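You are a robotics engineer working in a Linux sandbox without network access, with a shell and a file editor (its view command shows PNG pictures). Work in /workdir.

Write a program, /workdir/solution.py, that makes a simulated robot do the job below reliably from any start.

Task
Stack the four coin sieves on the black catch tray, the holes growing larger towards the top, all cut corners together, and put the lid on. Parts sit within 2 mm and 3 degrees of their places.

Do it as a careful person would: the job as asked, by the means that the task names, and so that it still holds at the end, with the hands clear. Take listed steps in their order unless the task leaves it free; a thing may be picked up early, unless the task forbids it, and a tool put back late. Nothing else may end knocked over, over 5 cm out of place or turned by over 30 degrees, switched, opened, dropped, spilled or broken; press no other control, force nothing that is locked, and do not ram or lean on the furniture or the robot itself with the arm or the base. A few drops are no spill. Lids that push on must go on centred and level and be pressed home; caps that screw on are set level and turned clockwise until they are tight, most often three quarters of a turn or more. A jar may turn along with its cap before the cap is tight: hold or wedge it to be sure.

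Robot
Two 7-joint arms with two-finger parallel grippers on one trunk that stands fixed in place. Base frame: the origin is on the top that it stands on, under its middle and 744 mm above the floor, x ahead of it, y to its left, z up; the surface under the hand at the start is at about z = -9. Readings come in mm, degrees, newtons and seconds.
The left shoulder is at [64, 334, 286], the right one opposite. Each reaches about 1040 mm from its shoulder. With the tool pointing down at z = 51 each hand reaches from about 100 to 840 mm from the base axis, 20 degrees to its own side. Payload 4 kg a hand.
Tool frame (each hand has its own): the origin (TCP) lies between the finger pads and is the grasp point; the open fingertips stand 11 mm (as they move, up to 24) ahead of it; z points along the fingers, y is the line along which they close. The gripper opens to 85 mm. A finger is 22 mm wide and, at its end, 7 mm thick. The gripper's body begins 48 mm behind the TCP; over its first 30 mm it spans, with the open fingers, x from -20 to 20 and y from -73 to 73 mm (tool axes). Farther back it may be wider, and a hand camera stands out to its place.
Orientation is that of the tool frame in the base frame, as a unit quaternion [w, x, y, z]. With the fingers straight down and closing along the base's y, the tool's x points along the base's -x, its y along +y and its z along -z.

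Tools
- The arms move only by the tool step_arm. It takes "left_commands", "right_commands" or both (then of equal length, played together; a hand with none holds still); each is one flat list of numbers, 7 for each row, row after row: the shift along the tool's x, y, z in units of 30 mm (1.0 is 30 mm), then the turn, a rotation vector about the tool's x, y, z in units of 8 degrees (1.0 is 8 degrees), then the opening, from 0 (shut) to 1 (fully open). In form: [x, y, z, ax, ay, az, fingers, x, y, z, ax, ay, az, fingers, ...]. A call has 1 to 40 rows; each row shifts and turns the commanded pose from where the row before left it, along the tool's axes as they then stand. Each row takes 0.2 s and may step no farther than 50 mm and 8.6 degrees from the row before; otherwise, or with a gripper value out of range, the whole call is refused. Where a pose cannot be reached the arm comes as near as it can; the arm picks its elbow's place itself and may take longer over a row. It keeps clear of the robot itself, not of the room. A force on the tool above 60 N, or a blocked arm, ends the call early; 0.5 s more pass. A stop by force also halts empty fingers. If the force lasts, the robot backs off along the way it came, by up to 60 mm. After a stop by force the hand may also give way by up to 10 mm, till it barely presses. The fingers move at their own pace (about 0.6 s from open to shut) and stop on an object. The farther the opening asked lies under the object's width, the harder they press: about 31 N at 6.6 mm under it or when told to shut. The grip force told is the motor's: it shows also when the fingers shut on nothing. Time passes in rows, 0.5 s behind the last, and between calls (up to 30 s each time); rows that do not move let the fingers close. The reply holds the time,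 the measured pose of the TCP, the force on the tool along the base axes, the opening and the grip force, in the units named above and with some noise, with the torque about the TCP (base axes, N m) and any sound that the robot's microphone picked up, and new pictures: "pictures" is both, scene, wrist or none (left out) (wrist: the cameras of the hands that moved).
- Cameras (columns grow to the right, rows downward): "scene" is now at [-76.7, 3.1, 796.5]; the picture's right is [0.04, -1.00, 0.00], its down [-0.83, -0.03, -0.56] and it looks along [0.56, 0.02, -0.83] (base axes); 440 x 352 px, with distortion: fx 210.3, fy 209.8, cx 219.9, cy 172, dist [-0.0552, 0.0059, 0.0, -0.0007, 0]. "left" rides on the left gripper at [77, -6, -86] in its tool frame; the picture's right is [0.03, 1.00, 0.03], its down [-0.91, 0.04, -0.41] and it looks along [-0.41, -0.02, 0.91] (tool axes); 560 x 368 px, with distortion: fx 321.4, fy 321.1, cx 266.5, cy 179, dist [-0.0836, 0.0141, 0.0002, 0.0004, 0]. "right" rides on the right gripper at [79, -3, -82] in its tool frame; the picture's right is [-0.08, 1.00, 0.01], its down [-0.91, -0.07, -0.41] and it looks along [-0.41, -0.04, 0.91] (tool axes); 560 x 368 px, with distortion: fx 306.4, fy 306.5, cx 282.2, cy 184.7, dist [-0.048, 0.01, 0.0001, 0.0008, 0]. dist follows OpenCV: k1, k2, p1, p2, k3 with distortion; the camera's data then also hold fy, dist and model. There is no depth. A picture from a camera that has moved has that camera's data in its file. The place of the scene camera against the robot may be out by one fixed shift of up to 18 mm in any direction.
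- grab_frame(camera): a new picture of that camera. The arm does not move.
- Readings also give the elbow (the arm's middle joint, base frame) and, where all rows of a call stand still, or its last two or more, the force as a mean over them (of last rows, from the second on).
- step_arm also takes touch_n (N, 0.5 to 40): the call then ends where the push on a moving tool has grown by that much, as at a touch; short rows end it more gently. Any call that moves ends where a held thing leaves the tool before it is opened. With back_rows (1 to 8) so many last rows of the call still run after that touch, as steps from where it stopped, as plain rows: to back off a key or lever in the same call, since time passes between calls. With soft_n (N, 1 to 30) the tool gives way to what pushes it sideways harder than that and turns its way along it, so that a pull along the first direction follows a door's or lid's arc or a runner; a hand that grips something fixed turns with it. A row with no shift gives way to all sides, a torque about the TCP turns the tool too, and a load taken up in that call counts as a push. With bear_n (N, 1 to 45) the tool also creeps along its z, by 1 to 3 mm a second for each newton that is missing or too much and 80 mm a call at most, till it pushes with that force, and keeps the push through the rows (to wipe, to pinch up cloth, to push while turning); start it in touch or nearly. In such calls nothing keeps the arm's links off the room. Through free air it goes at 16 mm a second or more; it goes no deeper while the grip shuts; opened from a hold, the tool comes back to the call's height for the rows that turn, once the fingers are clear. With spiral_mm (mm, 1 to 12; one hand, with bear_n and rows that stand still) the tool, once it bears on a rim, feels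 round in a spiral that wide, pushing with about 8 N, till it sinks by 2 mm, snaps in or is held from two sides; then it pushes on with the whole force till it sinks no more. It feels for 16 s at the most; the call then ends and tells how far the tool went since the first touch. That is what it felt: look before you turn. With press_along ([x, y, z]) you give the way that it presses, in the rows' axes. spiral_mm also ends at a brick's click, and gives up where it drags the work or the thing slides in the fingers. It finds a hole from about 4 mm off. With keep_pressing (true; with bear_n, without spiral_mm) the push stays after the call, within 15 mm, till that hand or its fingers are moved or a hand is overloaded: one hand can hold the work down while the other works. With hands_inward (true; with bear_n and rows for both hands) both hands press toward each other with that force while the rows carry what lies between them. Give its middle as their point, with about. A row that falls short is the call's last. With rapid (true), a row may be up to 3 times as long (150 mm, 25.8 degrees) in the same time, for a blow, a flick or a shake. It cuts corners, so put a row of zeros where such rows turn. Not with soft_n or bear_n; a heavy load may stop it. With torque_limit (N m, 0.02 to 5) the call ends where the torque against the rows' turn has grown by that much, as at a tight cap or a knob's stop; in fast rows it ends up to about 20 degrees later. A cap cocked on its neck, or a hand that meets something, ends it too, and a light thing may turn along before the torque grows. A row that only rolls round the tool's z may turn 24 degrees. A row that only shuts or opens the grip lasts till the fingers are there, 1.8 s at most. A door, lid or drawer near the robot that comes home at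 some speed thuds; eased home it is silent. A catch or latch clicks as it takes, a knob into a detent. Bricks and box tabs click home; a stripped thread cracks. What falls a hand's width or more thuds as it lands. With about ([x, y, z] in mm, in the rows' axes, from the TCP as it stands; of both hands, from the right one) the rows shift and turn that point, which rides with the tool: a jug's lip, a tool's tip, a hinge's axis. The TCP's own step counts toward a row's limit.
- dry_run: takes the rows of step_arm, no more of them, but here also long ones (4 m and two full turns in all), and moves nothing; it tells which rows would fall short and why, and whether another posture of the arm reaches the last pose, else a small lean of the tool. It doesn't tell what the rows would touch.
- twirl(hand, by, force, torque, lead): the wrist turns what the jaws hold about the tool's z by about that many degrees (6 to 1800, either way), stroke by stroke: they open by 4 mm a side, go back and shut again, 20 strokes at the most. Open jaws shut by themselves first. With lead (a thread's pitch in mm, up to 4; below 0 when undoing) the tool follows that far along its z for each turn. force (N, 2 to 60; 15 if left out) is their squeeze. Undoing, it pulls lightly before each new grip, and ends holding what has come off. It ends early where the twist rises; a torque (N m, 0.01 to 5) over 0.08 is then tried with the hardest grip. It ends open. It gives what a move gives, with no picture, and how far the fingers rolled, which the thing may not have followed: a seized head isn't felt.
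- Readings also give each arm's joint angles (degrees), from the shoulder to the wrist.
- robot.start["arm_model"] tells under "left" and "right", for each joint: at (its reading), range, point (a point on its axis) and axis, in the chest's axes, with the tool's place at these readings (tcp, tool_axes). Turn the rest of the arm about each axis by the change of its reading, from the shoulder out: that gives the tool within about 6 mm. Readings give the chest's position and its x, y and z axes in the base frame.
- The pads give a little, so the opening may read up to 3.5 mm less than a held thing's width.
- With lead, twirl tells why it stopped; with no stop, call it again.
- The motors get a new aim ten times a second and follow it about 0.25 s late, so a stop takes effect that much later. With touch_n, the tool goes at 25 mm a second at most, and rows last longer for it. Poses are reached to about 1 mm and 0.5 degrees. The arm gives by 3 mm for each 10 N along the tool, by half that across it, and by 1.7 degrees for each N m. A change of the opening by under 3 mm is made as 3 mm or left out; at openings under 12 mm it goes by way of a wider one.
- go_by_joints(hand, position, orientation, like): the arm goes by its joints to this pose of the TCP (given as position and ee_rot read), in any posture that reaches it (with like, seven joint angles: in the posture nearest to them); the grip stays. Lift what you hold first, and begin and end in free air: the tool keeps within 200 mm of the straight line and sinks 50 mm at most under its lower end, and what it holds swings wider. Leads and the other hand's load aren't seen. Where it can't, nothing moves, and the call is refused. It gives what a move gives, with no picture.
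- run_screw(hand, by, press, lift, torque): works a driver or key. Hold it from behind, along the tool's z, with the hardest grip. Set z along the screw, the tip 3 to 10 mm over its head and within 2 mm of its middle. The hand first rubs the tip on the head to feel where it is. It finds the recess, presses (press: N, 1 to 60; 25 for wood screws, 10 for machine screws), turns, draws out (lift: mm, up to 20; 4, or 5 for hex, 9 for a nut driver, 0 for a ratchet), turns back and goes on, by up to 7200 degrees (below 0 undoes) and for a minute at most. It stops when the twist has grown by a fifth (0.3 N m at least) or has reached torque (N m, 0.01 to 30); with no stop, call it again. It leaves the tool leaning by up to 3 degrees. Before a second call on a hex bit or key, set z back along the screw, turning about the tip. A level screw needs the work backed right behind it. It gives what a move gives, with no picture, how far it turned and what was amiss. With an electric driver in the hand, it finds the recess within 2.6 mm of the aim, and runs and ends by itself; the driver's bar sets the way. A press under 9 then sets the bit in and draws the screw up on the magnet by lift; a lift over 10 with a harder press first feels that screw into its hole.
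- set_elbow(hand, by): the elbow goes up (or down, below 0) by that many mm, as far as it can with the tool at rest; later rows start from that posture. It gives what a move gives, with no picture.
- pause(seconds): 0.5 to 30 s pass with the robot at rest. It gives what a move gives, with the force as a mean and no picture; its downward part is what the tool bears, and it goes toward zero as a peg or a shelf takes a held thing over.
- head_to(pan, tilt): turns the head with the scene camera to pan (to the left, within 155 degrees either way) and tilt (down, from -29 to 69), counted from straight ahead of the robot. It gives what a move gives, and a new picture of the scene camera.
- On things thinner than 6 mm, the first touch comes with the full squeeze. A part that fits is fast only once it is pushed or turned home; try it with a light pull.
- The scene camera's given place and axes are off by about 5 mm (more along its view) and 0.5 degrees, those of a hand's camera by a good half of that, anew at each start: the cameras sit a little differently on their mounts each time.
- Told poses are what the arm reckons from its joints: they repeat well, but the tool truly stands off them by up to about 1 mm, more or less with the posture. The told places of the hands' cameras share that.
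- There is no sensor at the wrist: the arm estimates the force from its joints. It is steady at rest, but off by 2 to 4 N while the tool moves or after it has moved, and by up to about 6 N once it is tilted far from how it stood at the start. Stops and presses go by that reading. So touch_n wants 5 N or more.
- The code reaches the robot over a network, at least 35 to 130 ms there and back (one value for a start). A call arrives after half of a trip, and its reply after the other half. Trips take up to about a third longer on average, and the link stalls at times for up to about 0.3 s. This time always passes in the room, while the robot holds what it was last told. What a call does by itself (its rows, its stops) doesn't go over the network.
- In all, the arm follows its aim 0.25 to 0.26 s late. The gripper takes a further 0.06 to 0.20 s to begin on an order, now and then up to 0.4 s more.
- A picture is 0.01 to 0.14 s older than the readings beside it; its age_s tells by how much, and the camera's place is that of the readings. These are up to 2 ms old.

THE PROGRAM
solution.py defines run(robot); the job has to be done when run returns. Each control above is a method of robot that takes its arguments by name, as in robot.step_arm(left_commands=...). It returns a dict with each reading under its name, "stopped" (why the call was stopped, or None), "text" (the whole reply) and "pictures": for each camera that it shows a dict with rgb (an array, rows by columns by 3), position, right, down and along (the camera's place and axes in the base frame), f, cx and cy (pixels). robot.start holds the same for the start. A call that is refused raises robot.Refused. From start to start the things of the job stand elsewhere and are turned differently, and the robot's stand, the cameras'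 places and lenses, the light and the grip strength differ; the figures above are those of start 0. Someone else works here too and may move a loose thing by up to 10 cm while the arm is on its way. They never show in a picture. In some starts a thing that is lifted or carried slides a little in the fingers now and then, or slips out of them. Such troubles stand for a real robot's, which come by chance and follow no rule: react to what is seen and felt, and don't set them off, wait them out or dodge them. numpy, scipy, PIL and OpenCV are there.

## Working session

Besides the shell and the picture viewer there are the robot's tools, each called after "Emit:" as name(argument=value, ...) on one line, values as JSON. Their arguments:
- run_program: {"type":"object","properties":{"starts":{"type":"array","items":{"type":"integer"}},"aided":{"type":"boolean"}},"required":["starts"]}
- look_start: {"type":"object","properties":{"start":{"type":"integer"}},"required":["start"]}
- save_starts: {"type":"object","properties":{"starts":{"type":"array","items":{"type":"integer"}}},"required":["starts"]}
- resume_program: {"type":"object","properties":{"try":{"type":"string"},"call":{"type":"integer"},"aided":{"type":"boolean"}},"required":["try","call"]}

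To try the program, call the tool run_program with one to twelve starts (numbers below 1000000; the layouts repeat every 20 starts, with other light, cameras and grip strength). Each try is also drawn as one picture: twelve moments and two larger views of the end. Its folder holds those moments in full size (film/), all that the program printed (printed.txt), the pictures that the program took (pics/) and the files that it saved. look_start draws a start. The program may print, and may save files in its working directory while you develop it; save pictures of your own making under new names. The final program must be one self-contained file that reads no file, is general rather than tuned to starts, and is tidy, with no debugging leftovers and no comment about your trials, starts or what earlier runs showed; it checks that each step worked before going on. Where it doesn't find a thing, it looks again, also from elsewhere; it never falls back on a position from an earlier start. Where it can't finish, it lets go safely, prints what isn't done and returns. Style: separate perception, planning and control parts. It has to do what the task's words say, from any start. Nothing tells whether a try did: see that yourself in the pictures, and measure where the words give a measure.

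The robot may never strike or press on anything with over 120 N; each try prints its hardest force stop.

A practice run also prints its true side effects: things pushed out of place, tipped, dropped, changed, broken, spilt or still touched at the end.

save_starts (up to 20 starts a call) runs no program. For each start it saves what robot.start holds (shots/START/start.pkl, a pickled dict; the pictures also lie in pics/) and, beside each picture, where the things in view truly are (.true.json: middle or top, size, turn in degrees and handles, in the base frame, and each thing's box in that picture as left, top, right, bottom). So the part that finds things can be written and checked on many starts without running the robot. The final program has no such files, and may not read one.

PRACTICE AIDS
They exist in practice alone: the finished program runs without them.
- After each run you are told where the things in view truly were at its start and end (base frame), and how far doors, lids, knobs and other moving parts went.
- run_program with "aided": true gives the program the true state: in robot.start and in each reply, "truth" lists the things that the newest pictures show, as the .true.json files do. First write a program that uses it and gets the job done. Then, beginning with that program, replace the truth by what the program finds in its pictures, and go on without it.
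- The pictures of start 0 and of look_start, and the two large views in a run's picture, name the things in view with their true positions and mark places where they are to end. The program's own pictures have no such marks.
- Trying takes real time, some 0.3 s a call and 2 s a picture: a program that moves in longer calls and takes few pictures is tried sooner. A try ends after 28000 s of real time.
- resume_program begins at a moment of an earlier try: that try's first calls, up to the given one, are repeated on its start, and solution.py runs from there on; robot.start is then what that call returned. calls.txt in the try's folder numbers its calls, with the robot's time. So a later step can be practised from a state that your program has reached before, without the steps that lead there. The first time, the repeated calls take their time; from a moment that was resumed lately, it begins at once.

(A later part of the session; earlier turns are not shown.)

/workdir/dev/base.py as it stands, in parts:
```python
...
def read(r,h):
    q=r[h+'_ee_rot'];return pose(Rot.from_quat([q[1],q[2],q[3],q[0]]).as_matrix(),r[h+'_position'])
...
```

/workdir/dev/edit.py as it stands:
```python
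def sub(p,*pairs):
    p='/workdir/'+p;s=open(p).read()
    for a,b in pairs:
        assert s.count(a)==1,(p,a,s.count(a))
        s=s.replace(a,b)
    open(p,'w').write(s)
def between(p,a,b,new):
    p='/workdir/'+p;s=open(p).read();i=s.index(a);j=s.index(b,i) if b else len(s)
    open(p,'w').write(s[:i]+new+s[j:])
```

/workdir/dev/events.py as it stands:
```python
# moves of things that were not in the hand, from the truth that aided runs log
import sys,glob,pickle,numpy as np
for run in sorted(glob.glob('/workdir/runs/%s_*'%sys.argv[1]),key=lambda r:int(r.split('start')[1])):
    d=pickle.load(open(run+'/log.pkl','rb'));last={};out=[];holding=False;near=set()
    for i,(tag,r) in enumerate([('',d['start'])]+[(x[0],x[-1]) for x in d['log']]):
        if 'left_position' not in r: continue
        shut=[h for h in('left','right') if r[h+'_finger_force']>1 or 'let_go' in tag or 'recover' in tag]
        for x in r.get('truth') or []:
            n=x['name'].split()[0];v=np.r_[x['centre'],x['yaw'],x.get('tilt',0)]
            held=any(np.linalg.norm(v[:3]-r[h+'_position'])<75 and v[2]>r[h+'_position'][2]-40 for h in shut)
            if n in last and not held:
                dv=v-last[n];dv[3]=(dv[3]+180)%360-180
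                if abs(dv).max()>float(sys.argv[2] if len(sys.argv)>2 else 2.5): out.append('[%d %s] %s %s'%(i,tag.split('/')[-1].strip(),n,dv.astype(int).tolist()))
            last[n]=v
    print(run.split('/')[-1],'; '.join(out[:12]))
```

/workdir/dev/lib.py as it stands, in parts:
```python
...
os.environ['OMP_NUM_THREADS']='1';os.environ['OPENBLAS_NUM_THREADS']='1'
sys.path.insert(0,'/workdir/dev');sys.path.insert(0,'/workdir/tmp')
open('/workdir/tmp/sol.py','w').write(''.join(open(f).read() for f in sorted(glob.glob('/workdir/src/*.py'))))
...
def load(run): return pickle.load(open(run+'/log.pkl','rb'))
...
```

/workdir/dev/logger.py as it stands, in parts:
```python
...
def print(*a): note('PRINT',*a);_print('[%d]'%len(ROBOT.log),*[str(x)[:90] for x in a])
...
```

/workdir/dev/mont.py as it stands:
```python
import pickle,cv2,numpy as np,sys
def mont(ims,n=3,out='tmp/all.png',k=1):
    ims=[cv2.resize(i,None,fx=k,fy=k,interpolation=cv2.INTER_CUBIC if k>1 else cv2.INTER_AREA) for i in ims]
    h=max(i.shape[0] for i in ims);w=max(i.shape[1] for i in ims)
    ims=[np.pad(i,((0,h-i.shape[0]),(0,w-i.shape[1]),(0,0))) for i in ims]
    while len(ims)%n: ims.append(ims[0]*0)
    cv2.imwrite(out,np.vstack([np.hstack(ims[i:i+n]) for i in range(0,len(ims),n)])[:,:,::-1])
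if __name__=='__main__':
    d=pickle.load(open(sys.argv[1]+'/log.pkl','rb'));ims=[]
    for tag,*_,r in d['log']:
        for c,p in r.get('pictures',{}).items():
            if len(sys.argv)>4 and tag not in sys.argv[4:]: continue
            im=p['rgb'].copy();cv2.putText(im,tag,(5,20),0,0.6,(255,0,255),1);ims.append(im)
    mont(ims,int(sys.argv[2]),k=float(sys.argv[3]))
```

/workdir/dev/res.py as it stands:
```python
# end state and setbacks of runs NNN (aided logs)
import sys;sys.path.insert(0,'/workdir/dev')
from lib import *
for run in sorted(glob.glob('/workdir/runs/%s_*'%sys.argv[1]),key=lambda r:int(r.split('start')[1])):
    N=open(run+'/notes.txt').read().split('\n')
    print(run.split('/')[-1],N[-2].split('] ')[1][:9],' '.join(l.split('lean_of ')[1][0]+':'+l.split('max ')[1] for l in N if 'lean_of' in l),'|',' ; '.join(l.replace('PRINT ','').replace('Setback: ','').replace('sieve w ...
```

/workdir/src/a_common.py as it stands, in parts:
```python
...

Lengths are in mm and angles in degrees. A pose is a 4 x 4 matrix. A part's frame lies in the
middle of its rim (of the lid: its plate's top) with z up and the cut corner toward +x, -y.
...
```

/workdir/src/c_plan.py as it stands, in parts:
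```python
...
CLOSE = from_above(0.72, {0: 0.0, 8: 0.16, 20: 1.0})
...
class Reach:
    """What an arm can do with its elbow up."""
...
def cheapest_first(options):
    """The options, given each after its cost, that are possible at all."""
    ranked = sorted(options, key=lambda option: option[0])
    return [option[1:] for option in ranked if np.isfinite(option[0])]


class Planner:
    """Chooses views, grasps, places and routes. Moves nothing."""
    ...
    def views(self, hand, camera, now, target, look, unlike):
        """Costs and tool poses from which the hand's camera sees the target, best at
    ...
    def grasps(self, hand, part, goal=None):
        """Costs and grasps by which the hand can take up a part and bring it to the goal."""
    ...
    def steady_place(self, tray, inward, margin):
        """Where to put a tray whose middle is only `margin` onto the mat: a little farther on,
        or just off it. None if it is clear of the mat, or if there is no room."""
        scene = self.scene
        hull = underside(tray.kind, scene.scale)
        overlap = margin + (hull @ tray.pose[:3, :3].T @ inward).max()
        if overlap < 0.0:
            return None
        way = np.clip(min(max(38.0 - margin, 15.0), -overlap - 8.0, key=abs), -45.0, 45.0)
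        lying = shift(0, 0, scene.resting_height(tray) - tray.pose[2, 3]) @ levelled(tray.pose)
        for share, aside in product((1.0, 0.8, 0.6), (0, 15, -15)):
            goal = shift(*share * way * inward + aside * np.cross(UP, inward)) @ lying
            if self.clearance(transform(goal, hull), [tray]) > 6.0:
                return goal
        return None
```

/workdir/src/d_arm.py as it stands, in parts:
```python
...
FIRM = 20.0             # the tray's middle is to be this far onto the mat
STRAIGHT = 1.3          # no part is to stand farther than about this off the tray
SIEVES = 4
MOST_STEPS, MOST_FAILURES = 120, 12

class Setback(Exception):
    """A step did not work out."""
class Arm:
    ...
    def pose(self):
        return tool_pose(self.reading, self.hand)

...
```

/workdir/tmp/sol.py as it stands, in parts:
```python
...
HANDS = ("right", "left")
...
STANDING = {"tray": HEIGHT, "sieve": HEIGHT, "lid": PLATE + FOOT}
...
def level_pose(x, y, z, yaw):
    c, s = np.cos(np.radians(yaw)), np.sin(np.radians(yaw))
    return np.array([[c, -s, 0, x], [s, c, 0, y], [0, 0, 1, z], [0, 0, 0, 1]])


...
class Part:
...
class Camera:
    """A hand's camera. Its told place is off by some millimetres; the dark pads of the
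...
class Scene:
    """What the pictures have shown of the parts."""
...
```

Emit:
run_program(starts=[8042,7040,6039,5038,3036,11041,12043,13044], aided=true)

```text
start 8042: the program ran to its end; ended at 304 s after 185 calls; force stops 0; side effects: none; picture: runs/027_start8042/film.png
truly, at the start (base frame, mm): catch tray middle [450.0, 52.0, 9.0], turned -16.0 degrees; blue coin sieve middle [238.0, -181.0, 10.0], turned 171.0 degrees; yellow coin sieve middle [244.0, 52.0, 10.0], turned 170.0 degrees; red coin sieve middle [582.0, -224.0, 10.0], turned -171.0 degrees; green coin sieve middle [665.0, -78.0, 10.0], turned 55.0 degrees; sorter lid middle [400.0, -286.0, 11.0], turned 145.0 degrees; grey desk pad middle [403.0, -110.0, -8.0], turned 168.0 degrees
truly, at the end (base frame, mm): catch tray middle [441.0, 5.0, 10.0], turned -16.0 degrees; blue coin sieve middle [441.0, 6.0, 37.0], turned -16.0 degrees; yellow coin sieve middle [441.0, 6.0, 63.0], turned -16.0 degrees; red coin sieve middle [441.0, 6.0, 90.0], turned -16.0 degrees; green coin sieve middle [440.0, 6.0, 116.0], turned -16.0 degrees; sorter lid middle [440.0, 6.0, 143.0], turned -16.0 degrees
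[185] Done: the sieves are stacked on the tray and the lid is on.

start 7040: the program ran to its end; ended at 335 s after 188 calls; force stops 0; side effects: none; picture: runs/027_start7040/film.png
truly, at the start (base frame, mm): catch tray middle [520.0, 164.0, 11.0], turned 47.0 degrees; blue coin sieve middle [318.0, -144.0, 11.0], turned -80.0 degrees; yellow coin sieve middle [688.0, 126.0, 11.0], turned 1.0 degrees; red coin sieve middle [322.0, 126.0, 11.0], turned 13.0 degrees; green coin sieve middle [704.0, -128.0, 11.0], turned -179.0 degrees; sorter lid middle [497.0, -121.0, 12.0], turned -1.0 degrees; grey desk pad middle [525.0, 9.0, -7.0], turned -176.0 degrees
truly, at the end (base frame, mm): catch tray middle [524.0, 125.0, 11.0], turned 46.0 degrees; blue coin sieve middle [525.0, 125.0, 36.0], turned 47.0 degrees; yellow coin sieve middle [525.0, 125.0, 62.0], turned 47.0 degrees; red coin sieve middle [525.0, 125.0, 87.0], turned 47.0 degrees; green coin sieve middle [524.0, 125.0, 113.0], turned 47.0 degrees; sorter lid middle [524.0, 125.0, 140.0], turned 47.0 degrees
[188] Done: the sieves are stacked on the tray and the lid is on.

start 6039: the program ran to its end; ended at 299 s after 174 calls; force stops 0; side effects: none; picture: runs/027_start6039/film.png
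truly, at the start (base frame, mm): catch tray middle [405.0, 106.0, 16.0], turned -64.0 degrees; blue coin sieve middle [639.0, -94.0, 16.0], turned -78.0 degrees; yellow coin sieve middle [464.0, -187.0, 16.0], turned 4.0 degrees; red coin sieve middle [199.0, 35.0, 16.0], turned 20.0 degrees; green coin sieve middle [265.0, -163.0, 16.0], turned -140.0 degrees; sorter lid middle [597.0, 93.0, 17.0], turned -93.0 degrees; grey desk pad middle [460.0, -37.0, -1.0], turned -174.0 degrees
truly, at the end (base frame, mm): catch tray middle [408.0, 80.0, 16.0], turned -63.0 degrees; blue coin sieve middle [408.0, 80.0, 42.0], turned -63.0 degrees; yellow coin sieve middle [408.0, 80.0, 67.0], turned -63.0 degrees; red coin sieve middle [407.0, 80.0, 92.0], turned -63.0 degrees; green coin sieve middle [408.0, 80.0, 117.0], turned -63.0 degrees; sorter lid middle [408.0, 80.0, 143.0], turned -63.0 degrees
[92] Setback: the sieve with 21 mm holes is no longer where it was
[174] Done: the sieves are stacked on the tray and the lid is on.

start 5038: the program ran to its end; ended at 390 s after 223 calls; force stops 0; side effects: none; picture: runs/027_start5038/film.png
truly, at the start (base frame, mm): catch tray middle [436.0, 132.0, 16.0], turned 60.0 degrees; blue coin sieve middle [673.0, -134.0, 16.0], turned 46.0 degrees; yellow coin sieve middle [668.0, 139.0, 16.0], turned 137.0 degrees; red coin sieve middle [238.0, 7.0, 16.0], turned 97.0 degrees; green coin sieve middle [407.0, -117.0, 16.0], turned 151.0 degrees; sorter lid middle [250.0, -147.0, 17.0], turned 95.0 degrees; grey desk pad middle [439.0, 0.0, -2.0], turned -180.0 degrees
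truly, at the end (base frame, mm): catch tray middle [437.0, 132.0, 16.0], turned 59.0 degrees; blue coin sieve middle [436.0, 132.0, 42.0], turned 59.0 degrees; yellow coin sieve middle [436.0, 131.0, 67.0], turned 59.0 degrees; red coin sieve middle [436.0, 131.0, 93.0], turned 59.0 degrees; green coin sieve middle [437.0, 131.0, 119.0], turned 59.0 degrees; sorter lid middle [436.0, 131.0, 146.0], turned 59.0 degrees
[121] Setback: stopped in row 8 (left hand): the held thing left the tool; the commanded pose is now the 
[144] Setback: stopped in row 8 (left hand): the held thing left the tool; the commanded pose is now the 
[223] Done: the sieves are stacked on the tray and the lid is on.

start 3036: the program ran to its end; ended at 317 s after 186 calls; force stops 0; side effects: none; picture: runs/027_start3036/film.png
truly, at the start (base frame, mm): catch tray middle [487.0, 110.0, 19.0], turned -72.0 degrees; blue coin sieve middle [313.0, -220.0, 20.0], turned 176.0 degrees; yellow coin sieve middle [737.0, 51.0, 21.0], turned 173.0 degrees; red coin sieve middle [661.0, -151.0, 21.0], turned -33.0 degrees; green coin sieve middle [297.0, 62.0, 21.0], turned 19.0 degrees; sorter lid middle [481.0, -124.0, 22.0], turned -128.0 degrees; grey desk pad middle [477.0, -61.0, 2.0], turned 179.0 degrees
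truly, at the end (base frame, mm): catch tray middle [485.0, 65.0, 21.0], turned -72.0 degrees; blue coin sieve middle [485.0, 65.0, 47.0], turned -72.0 degrees; yellow coin sieve middle [486.0, 65.0, 74.0], turned -72.0 degrees; red coin sieve middle [485.0, 65.0, 101.0], turned -72.0 degrees; green coin sieve middle [485.0, 65.0, 128.0], turned -72.0 degrees; sorter lid middle [485.0, 65.0, 155.0], turned -72.0 degrees
[186] Done: the sieves are stacked on the tray and the lid is on.

start 11041: the program ran to its end; ended at 294 s after 182 calls; force stops 0; side effects: none; picture: runs/027_start11041/film.png
truly, at the start (base frame, mm): catch tray middle [467.0, -115.0, 12.0], turned -26.0 degrees; blue coin sieve middle [366.0, 178.0, 12.0], turned -63.0 degrees; yellow coin sieve middle [278.0, -7.0, 12.0], turned 118.0 degrees; red coin sieve middle [524.0, 164.0, 12.0], turned -65.0 degrees; green coin sieve middle [716.0, 158.0, 12.0], turned 179.0 degrees; sorter lid middle [643.0, -61.0, 13.0], turned -123.0 degrees; grey desk pad middle [530.0, 34.0, -6.0], turned -3.0 degrees
truly, at the end (base frame, mm): catch tray middle [470.0, -81.0, 12.0], turned -26.0 degrees; blue coin sieve middle [470.0, -82.0, 37.0], turned -27.0 degrees; yellow coin sieve middle [470.0, -82.0, 62.0], turned -27.0 degrees; red coin sieve middle [470.0, -82.0, 88.0], turned -27.0 degrees; green coin sieve middle [470.0, -82.0, 113.0], turned -27.0 degrees; sorter lid middle [470.0, -82.0, 139.0], turned -27.0 degrees
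[182] Done: the sieves are stacked on the tray and the lid is on.

start 12043: the program ran to its end; ended at 320 s after 173 calls; force stops 0; side effects: none; picture: runs/027_start12043/film.png
truly, at the start (base frame, mm): catch tray middle [583.0, 56.0, 13.0], turned 36.0 degrees; blue coin sieve middle [328.0, -103.0, 13.0], turned -70.0 degrees; yellow coin sieve middle [738.0, 109.0, 13.0], turned -161.0 degrees; red coin sieve middle [280.0, 66.0, 13.0], turned -160.0 degrees; green coin sieve middle [726.0, -142.0, 13.0], turned 26.0 degrees; sorter lid middle [528.0, -142.0, 14.0], turned 23.0 degrees; grey desk pad middle [529.0, -3.0, -5.0], turned -178.0 degrees
truly, at the end (base frame, mm): catch tray middle [584.0, 56.0, 13.0], turned 36.0 degrees; blue coin sieve middle [584.0, 56.0, 38.0], turned 36.0 degrees; yellow coin sieve middle [584.0, 56.0, 64.0], turned 36.0 degrees; red coin sieve middle [584.0, 56.0, 89.0], turned 36.0 degrees; green coin sieve middle [583.0, 56.0, 115.0], turned 37.0 degrees; sorter lid middle [583.0, 56.0, 141.0], turned 37.0 degrees
[173] Done: the sieves are stacked on the tray and the lid is on.

start 13044: the program ran to its end; ended at 273 s after 167 calls; force stops 0; side effects: none; picture: runs/027_start13044/film.png
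truly, at the start (base frame, mm): catch tray middle [392.0, 108.0, 19.0], turned 68.0 degrees; blue coin sieve middle [213.0, -71.0, 19.0], turned 112.0 degrees; yellow coin sieve middle [610.0, 154.0, 19.0], turned 115.0 degrees; red coin sieve middle [182.0, 71.0, 19.0], turned 17.0 degrees; green coin sieve middle [645.0, -52.0, 19.0], turned -83.0 degrees; sorter lid middle [479.0, -90.0, 20.0], turned 104.0 degrees; grey desk pad middle [415.0, 3.0, 0.0], turned -174.0 degrees
truly, at the end (base frame, mm): catch tray middle [392.0, 108.0, 19.0], turned 69.0 degrees; blue coin sieve middle [392.0, 109.0, 45.0], turned 69.0 degrees; yellow coin sieve middle [392.0, 109.0, 71.0], turned 69.0 degrees; red coin sieve middle [392.0, 108.0, 97.0], turned 69.0 degrees; green coin sieve middle [392.0, 108.0, 123.0], turned 69.0 degrees; sorter lid middle [392.0, 108.0, 150.0], turned 69.0 degrees
[167] Done: the sieves are stacked on the tray and the lid is on.
```

```bash
cd /workdir && python3 dev/res.py 027; python3 dev/events.py 027; for s in 8042 7040 3036 6039; do grep -h lean_of runs/027_start$s/notes.txt | cut -c1-150; done
```

```text
027_start3036 cpu 18.38 4:2.24 4:0.75 | 
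027_start5038 cpu 25.82 4:1.59 4:1.44 | [121] stopped in row 8 (left hand): the held thing left the  ; [144] stopped in row 8 (left hand): the held thing left the 
027_start6039 cpu 18.18 4:0.76 | [92] the 21 is no longer where it was
027_start7040 cpu 18.38 4:2.34 4:0.83 | 
027_start8042 cpu 18.70 4:2.26 4:0.96 | 
027_start11041 cpu 16.74 4:2.00 4:0.90 | 
027_start12043 cpu 16.94 4:1.47 4:0.91 | 
027_start13044 cpu 15.04 4:1.81 4:0.55 | 
027_start3036 
027_start5038 [121 travel lid] sorter [115, 85, -11, -13, 0]; [144 travel lid] sorter [22, 5, -4, 27, -3]
027_start6039 [91 travel 21] red [35, -47, 0, 1, 0]
027_start7040 
027_start8042 
027_start11041 
027_start12043 
027_start13044 
[160]       * lean_of 4 [0.41 0.35 0.82 0.68 0.9  1.09 1.   1.51 1.25 1.88] max 2.26
[184]       * lean_of 4 [ 0.5   0.31  0.72  0.64  0.37  0.68 -0.17  0.31 -0.47  0.62] max 0.96
[161]       * lean_of 4 [ 0.51  0.32  1.01 -0.18  1.47 -0.33  1.98 -0.63  2.21 -0.77] max 2.34
[187]       * lean_of 4 [0.48 0.09 0.67 0.01 0.83 0.09 0.43 0.13 0.17 0.58] max 0.83
[161]       * lean_of 4 [ 0.34 -0.    0.79  0.03  1.18 -0.09  1.46  0.48  1.97  1.07] max 2.24
[185]       * lean_of 4 [ 0.42 -0.01  0.75  0.06  0.31 -0.2  -0.36  0.03  0.17  0.19] max 0.75
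[173]       * lean_of 4 [-0.55  0.08 -0.39  0.36 -0.75  0.12 -0.46 -0.09 -0.43  0.06] max 0.76
```

```bash
cd /workdir && sed -i 's/key=abs), -45.0, 45.0)/key=abs), -42.0, 42.0)/' src/c_plan.py && cat > tmp/t37.py <<'E'
import sys;sys.path.insert(0,'dev')
from lib import *
S=[]
for st in range(20):
    d=pickle.load(open(f'shots/{st}/start.pkl','rb'));S.append(np.r_[Reach(d,'left').shoulder,d['left_position'],d['right_position']])
print(np.min(S,0),np.max(S,0))
R={h:Reach(d,h) for h in HANDS};C={h:Camera(d,h) for h in HANDS}
for x in (140,170,200,300,500,700,800,850,900,940):
    line='%4d '%x
    for y in (0,80,160,240,320,400):
        n=g=0
        for kind_ in('sieve','lid'):
          for yaw in (0,22,45,67):
            sc=Scene();p=Part(kind_,level_pose(x,y,STANDING[kind_],yaw));sc.parts=[p];P=Planner(sc,R)
            n+=any(cheapest_first(P.grasps(h,p)) for h in HANDS)
        v=sum(len(cheapest_first(P.views(h,C[h],R[h].parking,p.pose[:3,3],CLOSE,()))) for h in HANDS)
        line+='  g%d v%3d'%(n,v)
    print(line)
E
python3 tmp/t37.py
```

```text
[  55.57  333.11  285.6   418.4   101.7   258.    416.4  -303.9   243.3 ] [ 63.7  335.52 285.9  524.7  342.7  350.3  507.9  -69.1  334.4 ]
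 140   g8 v 35  g8 v 40  g8 v 98  g8 v122  g8 v106  g8 v 49
 170   g8 v 59  g8 v 71  g8 v114  g8 v124  g8 v102  g8 v 49
 200   g8 v116  g8 v130  g8 v140  g8 v125  g8 v 98  g8 v 49
 300   g8 v247  g8 v234  g8 v207  g8 v154  g8 v107  g8 v 68
 500   g8 v262  g8 v261  g8 v240  g8 v190  g8 v171  g8 v151
 700   g8 v114  g8 v126  g8 v125  g8 v122  g8 v118  g8 v112
 800   g8 v 56  g8 v 55  g8 v 54  g8 v 51  g8 v 50  g8 v 46
 850   g8 v 34  g8 v 35  g8 v 36  g8 v 36  g8 v 31  g8 v 32
 900   g0 v 23  g8 v 24  g8 v 24  g8 v 19  g8 v 21  g8 v 21
 940   g0 v 12  g0 v 12  g0 v 12  g3 v 15  g5 v 16  g3 v 15
```

```bash
cd /workdir && python3 - <<'E'
import sys;sys.path.insert(0,'dev')
from edit import *
sub('src/a_common.py',('''Lengths are in mm and angles''','''The hands' cameras find the parts by their outlines and measure the holes. Each part is taken
by a wall (the lid by its knob), lined up with the one below in a single picture and lowered by
touch. At the end the stack is looked at from its sides and, if it leans, drawn straight.

Lengths are in mm and angles'''))
E
python3 dev/lint.py; cat src/*.py > solution.py; python3 -c "import ast;ast.parse(open('solution.py').read())"; grep -n -i -E "truth|open\(|pickle|debug|trial|start [0-9]" solution.py; sed -n '/^# Planning/,/^def split_orientation/p' solution.py; sed -n '/def straighten/,$p' solution.py
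```

```text
unused {'_', 'run', '__init__', '__str__'}
[] 1604
# Planning
# ======================================================================================

WALL_OPENING, KNOB_OPENING = 24.0, 50.0
APPROACH = 40.0         # a grasp is approached and left along the part's axis, this far
HOVER = 40.0            # height over its place from which a held part is lowered
MAST_RADIUS = 95.0      # kept free around the robot's own axis


@dataclass
class Look:
    detail: float       # mm per pixel
    ways: list          # costs and turns about the target of a camera that looks down on it


def from_above(detail, slant_costs):
    return Look(detail, [(cost, turn(0, 0, heading) @ turn(0, lean, 0))
                         for slant, cost in slant_costs.items()
                         for lean, heading in product({slant, -slant}, range(0, 360, 20))])


def from_beside(direction):
    return Look(0.76, [(cost, turn(0, 0, direction) @ turn(0, slant, 0) @ turn(0, 0, roll))
                       for slant, cost in {50: 0.0, 42: 0.1, 34: 0.7}.items()
                       for roll in range(0, 360, 20)])


CLOSE = from_above(0.72, {0: 0.0, 8: 0.16, 20: 1.0})
WIDE = from_above(1.2, {0: 0.0, 8: 0.03, 20: 0.16})
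WORK_AREA = [(x, y, 0.0) for y, ahead in ((0, 1), (-230, -1), (230, 1))
             for x in (270, 510, 750)[::ahead]]


def split_orientation(pose):
    def straighten(self):
        """Measures from all sides how the stack leans and, if need be, draws its top back
        over the tray by the lid. Returns whether it stood straight."""
        lid = self.stack[-1]
        self.follow_top()
        middle = self.stack[2].pose[:3, 3] - 10.0 * UP
        sides = sorted(wrap(bearing(lid.pose[:3, 0]) + np.arange(0, 360, 90)),
                       reverse=self.arm.hand == "left")
        views = [self.look_at(middle, from_beside(side)) for side in sides]
        offsets = self.scene.lean_of(self.stack, [view for view in views if view])
        if offsets is None:
            raise Setback("the stack does not show from its sides")
        if np.linalg.norm(offsets, axis=1).max() < STRAIGHT + 0.15 * self.nudges:
            return True
        self.nudges += 1
        self.grab(lid)
        self.look_at_held()
        over_tray = (lid.pose - self.arm.pose @ self.in_hand)[:2, 3] - offsets[-1]
        beyond = over_tray - offsets[1]     # the lower seats give only after the upper ones
        self.arm.move([shift(*way, 0.0) @ self.arm.aim for way in (beyond, over_tray)],
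                      stride=0.3, touch_n=TOUCH)
        self.let_go()
        self.stack_checked = False
        return False

    def part_in_the_way(self):
        """A loose part that lies on the stack or on the part that is to go on next."""
        loose = self.order[len(self.stack):]
        for part, under in [*product(loose, self.stack[-1:]), *product(loose[1:], loose[:1])]:
            if self.planner.lies_on(part, under):
                return part
        return None

    def clear_away(self, part):
        """Sets a part aside, unless another look shows it to be in its seat after all."""
        self.inspect(part, unlike=[self.arm.aim])
        if part is self.order[len(self.stack)] and self.is_seated(part):
            self.stack.append(part)
        elif part is self.part_in_the_way():
            self.pick(part)
            self.set_aside()

    def step(self):
        """Does the next thing that is due."""
        if self.grasp:
            self.free_hand()
        elif self.cramped:
            self.cramped = False
            self.withdraw()
            self.arm.park()
        elif not self.order:
            self.survey()
        elif self.astray:
            self.inspect(self.astray)
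            self.astray = None
        elif obstacle := self.part_in_the_way():
            self.clear_away(obstacle)
        elif not self.stack_checked:
            self.check_stack()
        elif self.stack != self.order:
            self.add(self.order[len(self.stack)])
            self.failures = 0
        else:
            self.done = self.straighten()

    def build(self):
        for _ in range(MOST_STEPS):
            try:
                self.step()
            except self.setbacks as setback:
                print("Setback:", setback)
                self.failures += 1
                self.astray = self.held or self.astray
                self.stack_checked = False
                self.cramped = self.failures % 3 == 0
            if self.done or self.failures == MOST_FAILURES:
                break

    def finish(self):
        """Puts down what is still held, takes the hand away and tells what is left undone."""
        for step in (self.free_hand, self.withdraw):
            try:
                step()
            except self.setbacks as setback:
                print("Setback:", setback)
        left = self.order[len(self.stack):]
        if not self.order:
            print("Not done: nothing is stacked, as not all parts were found.")
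        elif left:
            print("Not done: still to go on the stack:", ", ".join(map(str, left)))
        elif not self.done:
            print("Not done: all parts are on, but the stack was not seen to stand straight.")
        else:
            print("Done: the sieves are stacked on the tray and the lid is on.")


def run(robot):
    job = Job(robot)
    try:
        job.build()
    finally:
        job.finish()
```

```bash
cd /workdir && python3 - <<'E'
import sys;sys.path.insert(0,'dev')
from edit import *
sub('src/d_arm.py',('''        if np.linalg.norm(offsets, axis=1).max() < STRAIGHT + 0.15 * self.nudges:
            return True
''','''        if np.linalg.norm(offsets, axis=1).max() < np.interp(self.nudges, (0, 4), STRAIGHT):
            return True
        if self.nudges == MOST_NUDGES:
            raise Setback("the stack keeps leaning")
'''),('''STRAIGHT = 1.3          # no part is to stand farther than about this off the tray''','''STRAIGHT = 1.3, 1.9     # how far a part may stand off the tray: at first, and at the most'''),
('MOST_STEPS, MOST_FAILURES = 120, 12','MOST_STEPS, MOST_FAILURES, MOST_NUDGES = 120, 12, 8'))
E
python3 dev/lint.py; cat src/*.py > solution.py; cp solution.py old/final_v1.py
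```

```text
unused {'run', '__init__', '__str__', '_'}
[] 1606
```

Emit:
run_program(starts=[100000,110001,120002,130003,140004,150005,160006,170007,180008,190009])

```text
start 100000: the program ran to its end; ended at 364 s after 192 calls; force stops 0; side effects: none; picture: runs/028_start100000/film.png
truly, at the start (base frame, mm): catch tray middle [520.0, 164.0, 11.0], turned 47.0 degrees; blue coin sieve middle [318.0, -144.0, 11.0], turned -80.0 degrees; yellow coin sieve middle [688.0, 126.0, 11.0], turned 1.0 degrees; red coin sieve middle [322.0, 126.0, 11.0], turned 13.0 degrees; green coin sieve middle [704.0, -129.0, 11.0], turned -179.0 degrees; sorter lid middle [497.0, -121.0, 12.0], turned -1.0 degrees; grey desk pad middle [525.0, 9.0, -7.0], turned -176.0 degrees
truly, at the end (base frame, mm): catch tray middle [524.0, 125.0, 11.0], turned 46.0 degrees; blue coin sieve middle [525.0, 124.0, 36.0], turned 46.0 degrees; yellow coin sieve middle [525.0, 124.0, 62.0], turned 46.0 degrees; red coin sieve middle [524.0, 125.0, 88.0], turned 46.0 degrees; green coin sieve middle [524.0, 125.0, 113.0], turned 46.0 degrees; sorter lid middle [525.0, 125.0, 140.0], turned 46.0 degrees
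Done: the sieves are stacked on the tray and the lid is on.

start 110001: the program ran to its end; ended at 270 s after 170 calls; force stops 0; side effects: none; picture: runs/028_start110001/film.png
truly, at the start (base frame, mm): catch tray middle [467.0, -115.0, 12.0], turned -26.0 degrees; blue coin sieve middle [366.0, 178.0, 12.0], turned -63.0 degrees; yellow coin sieve middle [278.0, -7.0, 12.0], turned 118.0 degrees; red coin sieve middle [524.0, 164.0, 12.0], turned -65.0 degrees; green coin sieve middle [716.0, 158.0, 12.0], turned 179.0 degrees; sorter lid middle [643.0, -61.0, 13.0], turned -123.0 degrees; grey desk pad middle [530.0, 34.0, -6.0], turned -3.0 degrees
truly, at the end (base frame, mm): catch tray middle [469.0, -80.0, 12.0], turned -26.0 degrees; blue coin sieve middle [469.0, -80.0, 37.0], turned -26.0 degrees; yellow coin sieve middle [469.0, -81.0, 62.0], turned -27.0 degrees; red coin sieve middle [469.0, -81.0, 88.0], turned -27.0 degrees; green coin sieve middle [470.0, -81.0, 113.0], turned -27.0 degrees; sorter lid middle [470.0, -80.0, 139.0], turned -27.0 degrees
Setback: the lid is no longer where it was
Done: the sieves are stacked on the tray and the lid is on.

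start 120002: the program ran to its end; ended at 302 s after 173 calls; force stops 0; side effects: none; picture: runs/028_start120002/film.png
truly, at the start (base frame, mm): catch tray middle [450.0, 52.0, 9.0], turned -16.0 degrees; blue coin sieve middle [238.0, -181.0, 10.0], turned 171.0 degrees; yellow coin sieve middle [244.0, 52.0, 10.0], turned 170.0 degrees; red coin sieve middle [582.0, -224.0, 10.0], turned -171.0 degrees; green coin sieve middle [665.0, -78.0, 10.0], turned 55.0 degrees; sorter lid middle [400.0, -286.0, 11.0], turned 145.0 degrees; grey desk pad middle [403.0, -110.0, -8.0], turned 168.0 degrees
truly, at the end (base frame, mm): catch tray middle [443.0, 12.0, 10.0], turned -16.0 degrees; blue coin sieve middle [443.0, 12.0, 37.0], turned -16.0 degrees; yellow coin sieve middle [443.0, 12.0, 63.0], turned -16.0 degrees; red coin sieve middle [443.0, 13.0, 90.0], turned -16.0 degrees; green coin sieve middle [443.0, 13.0, 116.0], turned -16.0 degrees; sorter lid middle [443.0, 12.0, 143.0], turned -16.0 degrees
Setback: the tray is no longer where it was
Done: the sieves are stacked on the tray and the lid is on.

start 130003: the program ran to its end; ended at 320 s after 172 calls; force stops 0; side effects: none; picture: runs/028_start130003/film.png
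truly, at the start (base frame, mm): catch tray middle [583.0, 56.0, 13.0], turned 36.0 degrees; blue coin sieve middle [328.0, -102.0, 13.0], turned -70.0 degrees; yellow coin sieve middle [738.0, 109.0, 13.0], turned -161.0 degrees; red coin sieve middle [280.0, 66.0, 13.0], turned -160.0 degrees; green coin sieve middle [726.0, -142.0, 13.0], turned 26.0 degrees; sorter lid middle [528.0, -142.0, 14.0], turned 23.0 degrees; grey desk pad middle [529.0, -3.0, -5.0], turned -178.0 degrees
truly, at the end (base frame, mm): catch tray middle [583.0, 56.0, 13.0], turned 36.0 degrees; blue coin sieve middle [583.0, 56.0, 38.0], turned 36.0 degrees; yellow coin sieve middle [583.0, 56.0, 64.0], turned 36.0 degrees; red coin sieve middle [583.0, 56.0, 89.0], turned 36.0 degrees; green coin sieve middle [583.0, 56.0, 115.0], turned 36.0 degrees; sorter lid middle [584.0, 56.0, 141.0], turned 36.0 degrees
Done: the sieves are stacked on the tray and the lid is on.

start 140004: the program ran to its end; ended at 339 s after 219 calls; force stops 0; side effects: none; picture: runs/028_start140004/film.png
truly, at the start (base frame, mm): catch tray middle [392.0, 108.0, 19.0], turned 68.0 degrees; blue coin sieve middle [213.0, -71.0, 19.0], turned 112.0 degrees; yellow coin sieve middle [610.0, 154.0, 19.0], turned 115.0 degrees; red coin sieve middle [182.0, 71.0, 19.0], turned 17.0 degrees; green coin sieve middle [645.0, -52.0, 19.0], turned -83.0 degrees; sorter lid middle [479.0, -90.0, 20.0], turned 104.0 degrees; grey desk pad middle [415.0, 3.0, 0.0], turned -174.0 degrees
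truly, at the end (base frame, mm): catch tray middle [392.0, 107.0, 19.0], turned 68.0 degrees; blue coin sieve middle [392.0, 107.0, 45.0], turned 68.0 degrees; yellow coin sieve middle [392.0, 107.0, 71.0], turned 68.0 degrees; red coin sieve middle [393.0, 107.0, 97.0], turned 68.0 degrees; green coin sieve middle [392.0, 107.0, 123.0], turned 68.0 degrees; sorter lid middle [392.0, 108.0, 150.0], turned 68.0 degrees
Setback: stopped in row 5 (right hand): the held thing left the tool; the commanded pose is now the measured one
Setback: stopped in row 4 (right hand): the held thing left the tool; the commanded pose is now the measured one
Done: the sieves are stacked on the tray and the lid is on.

start 150005: the program ran to its end; ended at 275 s after 146 calls; force stops 0; side effects: none; picture: runs/028_start150005/film.png
truly, at the start (base frame, mm): catch tray middle [410.0, -15.0, 14.0], turned -2.0 degrees; blue coin sieve middle [668.0, 151.0, 14.0], turned -92.0 degrees; yellow coin sieve middle [667.0, -110.0, 14.0], turned 87.0 degrees; red coin sieve middle [224.0, -30.0, 14.0], turned 145.0 degrees; green coin sieve middle [203.0, 106.0, 14.0], turned 93.0 degrees; sorter lid middle [413.0, 214.0, 15.0], turned 96.0 degrees; grey desk pad middle [424.0, 51.0, -4.0], turned 0.0 degrees
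truly, at the end (base frame, mm): catch tray middle [410.0, -16.0, 14.0], turned -2.0 degrees; blue coin sieve middle [411.0, -16.0, 40.0], turned -2.0 degrees; yellow coin sieve middle [410.0, -16.0, 67.0], turned -2.0 degrees; red coin sieve middle [411.0, -16.0, 93.0], turned -2.0 degrees; green coin sieve middle [411.0, -16.0, 120.0], turned -2.0 degrees; sorter lid middle [411.0, -17.0, 147.0], turned -2.0 degrees
Done: the sieves are stacked on the tray and the lid is on.

start 160006: the program ran to its end; ended at 326 s after 191 calls; force stops 0; side effects: none; picture: runs/028_start160006/film.png
truly, at the start (base frame, mm): catch tray middle [445.0, 10.0, 16.0], turned -171.0 degrees; blue coin sieve middle [192.0, 6.0, 16.0], turned -137.0 degrees; yellow coin sieve middle [658.0, 6.0, 16.0], turned 2.0 degrees; red coin sieve middle [239.0, -140.0, 16.0], turned -133.0 degrees; green coin sieve middle [639.0, -252.0, 16.0], turned 26.0 degrees; sorter lid middle [393.0, -215.0, 17.0], turned -153.0 degrees; grey desk pad middle [436.0, -81.0, -2.0], turned 176.0 degrees
truly, at the end (base frame, mm): catch tray middle [445.0, 10.0, 16.0], turned -171.0 degrees; blue coin sieve middle [445.0, 10.0, 41.0], turned -171.0 degrees; yellow coin sieve middle [445.0, 11.0, 66.0], turned -171.0 degrees; red coin sieve middle [444.0, 11.0, 92.0], turned -171.0 degrees; green coin sieve middle [444.0, 11.0, 117.0], turned -171.0 degrees; sorter lid middle [444.0, 11.0, 143.0], turned -171.0 degrees
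Setback: stopped in row 12 (left hand): the held thing left the tool; the commanded pose is now the measured one
Done: the sieves are stacked on the tray and the lid is on.

start 170007: the program ran to its end; ended at 350 s after 205 calls; force stops 0; side effects: none; picture: runs/028_start170007/film.png
truly, at the start (base frame, mm): catch tray middle [478.0, 122.0, 13.0], turned -32.0 degrees; blue coin sieve middle [344.0, -150.0, 13.0], turned 55.0 degrees; yellow coin sieve middle [291.0, 69.0, 13.0], turned -136.0 degrees; red coin sieve middle [765.0, 91.0, 13.0], turned -172.0 degrees; green coin sieve middle [761.0, -123.0, 13.0], turned 125.0 degrees; sorter lid middle [562.0, -106.0, 14.0], turned -112.0 degrees; grey desk pad middle [549.0, -12.0, -5.0], turned -175.0 degrees
truly, at the end (base frame, mm): catch tray middle [478.0, 121.0, 13.0], turned -32.0 degrees; blue coin sieve middle [477.0, 121.0, 39.0], turned -32.0 degrees; yellow coin sieve middle [477.0, 121.0, 64.0], turned -32.0 degrees; red coin sieve middle [478.0, 121.0, 90.0], turned -32.0 degrees; green coin sieve middle [478.0, 121.0, 115.0], turned -32.0 degrees; sorter lid middle [478.0, 122.0, 141.0], turned -32.0 degrees
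Setback: the sieve with 19 mm holes is not seated
Setback: stopped in row 5 (right hand): the held thing left the tool; the commanded pose is now the measured one
Done: the sieves are stacked on the tray and the lid is on.

start 180008: the program ran to its end; ended at 329 s after 200 calls; force stops 0; side effects: none; picture: runs/028_start180008/film.png
truly, at the start (base frame, mm): catch tray middle [513.0, 96.0, 15.0], turned -84.0 degrees; blue coin sieve middle [263.0, -167.0, 17.0], turned 16.0 degrees; yellow coin sieve middle [750.0, -2.0, 17.0], turned -32.0 degrees; red coin sieve middle [214.0, 37.0, 17.0], turned -136.0 degrees; green coin sieve middle [419.0, -150.0, 17.0], turned -173.0 degrees; sorter lid middle [604.0, -182.0, 18.0], turned -45.0 degrees; grey desk pad middle [455.0, -65.0, -2.0], turned 174.0 degrees
truly, at the end (base frame, mm): catch tray middle [509.0, 56.0, 17.0], turned -83.0 degrees; blue coin sieve middle [509.0, 56.0, 43.0], turned -83.0 degrees; yellow coin sieve middle [509.0, 56.0, 70.0], turned -83.0 degrees; red coin sieve middle [509.0, 56.0, 96.0], turned -83.0 degrees; green coin sieve middle [509.0, 56.0, 123.0], turned -83.0 degrees; sorter lid middle [509.0, 56.0, 150.0], turned -83.0 degrees
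Setback: stopped in row 8 (left hand): the held thing left the tool; the commanded pose is now the measured one
Setback: the sieve with 24 mm holes is no longer where it was
Done: the sieves are stacked on the tray and the lid is on.

start 190009: the program ran to its end; ended at 256 s after 166 calls; force stops 0; side effects: none; picture: runs/028_start190009/film.png
truly, at the start (base frame, mm): catch tray middle [477.0, -115.0, 14.0], turned -23.0 degrees; blue coin sieve middle [666.0, 71.0, 14.0], turned -55.0 degrees; yellow coin sieve middle [230.0, -76.0, 14.0], turned 33.0 degrees; red coin sieve middle [499.0, 37.0, 14.0], turned 69.0 degrees; green coin sieve middle [289.0, 115.0, 14.0], turned 87.0 degrees; sorter lid middle [708.0, -118.0, 15.0], turned 48.0 degrees; grey desk pad middle [469.0, -39.0, -4.0], turned -3.0 degrees
truly, at the end (base frame, mm): catch tray middle [477.0, -115.0, 14.0], turned -22.0 degrees; blue coin sieve middle [477.0, -116.0, 41.0], turned -22.0 degrees; yellow coin sieve middle [476.0, -116.0, 68.0], turned -22.0 degrees; red coin sieve middle [476.0, -116.0, 95.0], turned -22.0 degrees; green coin sieve middle [476.0, -115.0, 122.0], turned -22.0 degrees; sorter lid middle [477.0, -115.0, 150.0], turned -22.0 degrees
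Done: the sieves are stacked on the tray and the lid is on.
```

```bash
cd /workdir && ls runs/028_start120002 runs/028_start120002/pics | head -12; python3 - <<'E'
import sys;sys.path.insert(0,'/workdir/dev')
from lib import *
import json
ims=[]
for run,sl in(('110001',np.s_[-6:-2]),('120002',np.s_[:2]),('180008',np.s_[-10:-4])):
    F=[f for f in sorted(glob.glob(f'runs/028_start{run}/pics/*.json')) if 'true' not in f and json.load(open(f))['position'][2]<175]
    for f in F[sl]:
        im=cv2.imread(f[:-5]+'.png')[:,:,::-1].copy();cv2.putText(im,run+' '+f.split('/')[-1][:-5],(5,25),0,.8,(255,0,255),2);ims.append(im)
mont(ims,4,k=.6)
E
```

```text
runs/028_start120002:
calls.txt
film
film.png
pics
printed.txt
solution.py

runs/028_start120002/pics:
000_left.json
000_left.png
000_right.json
```

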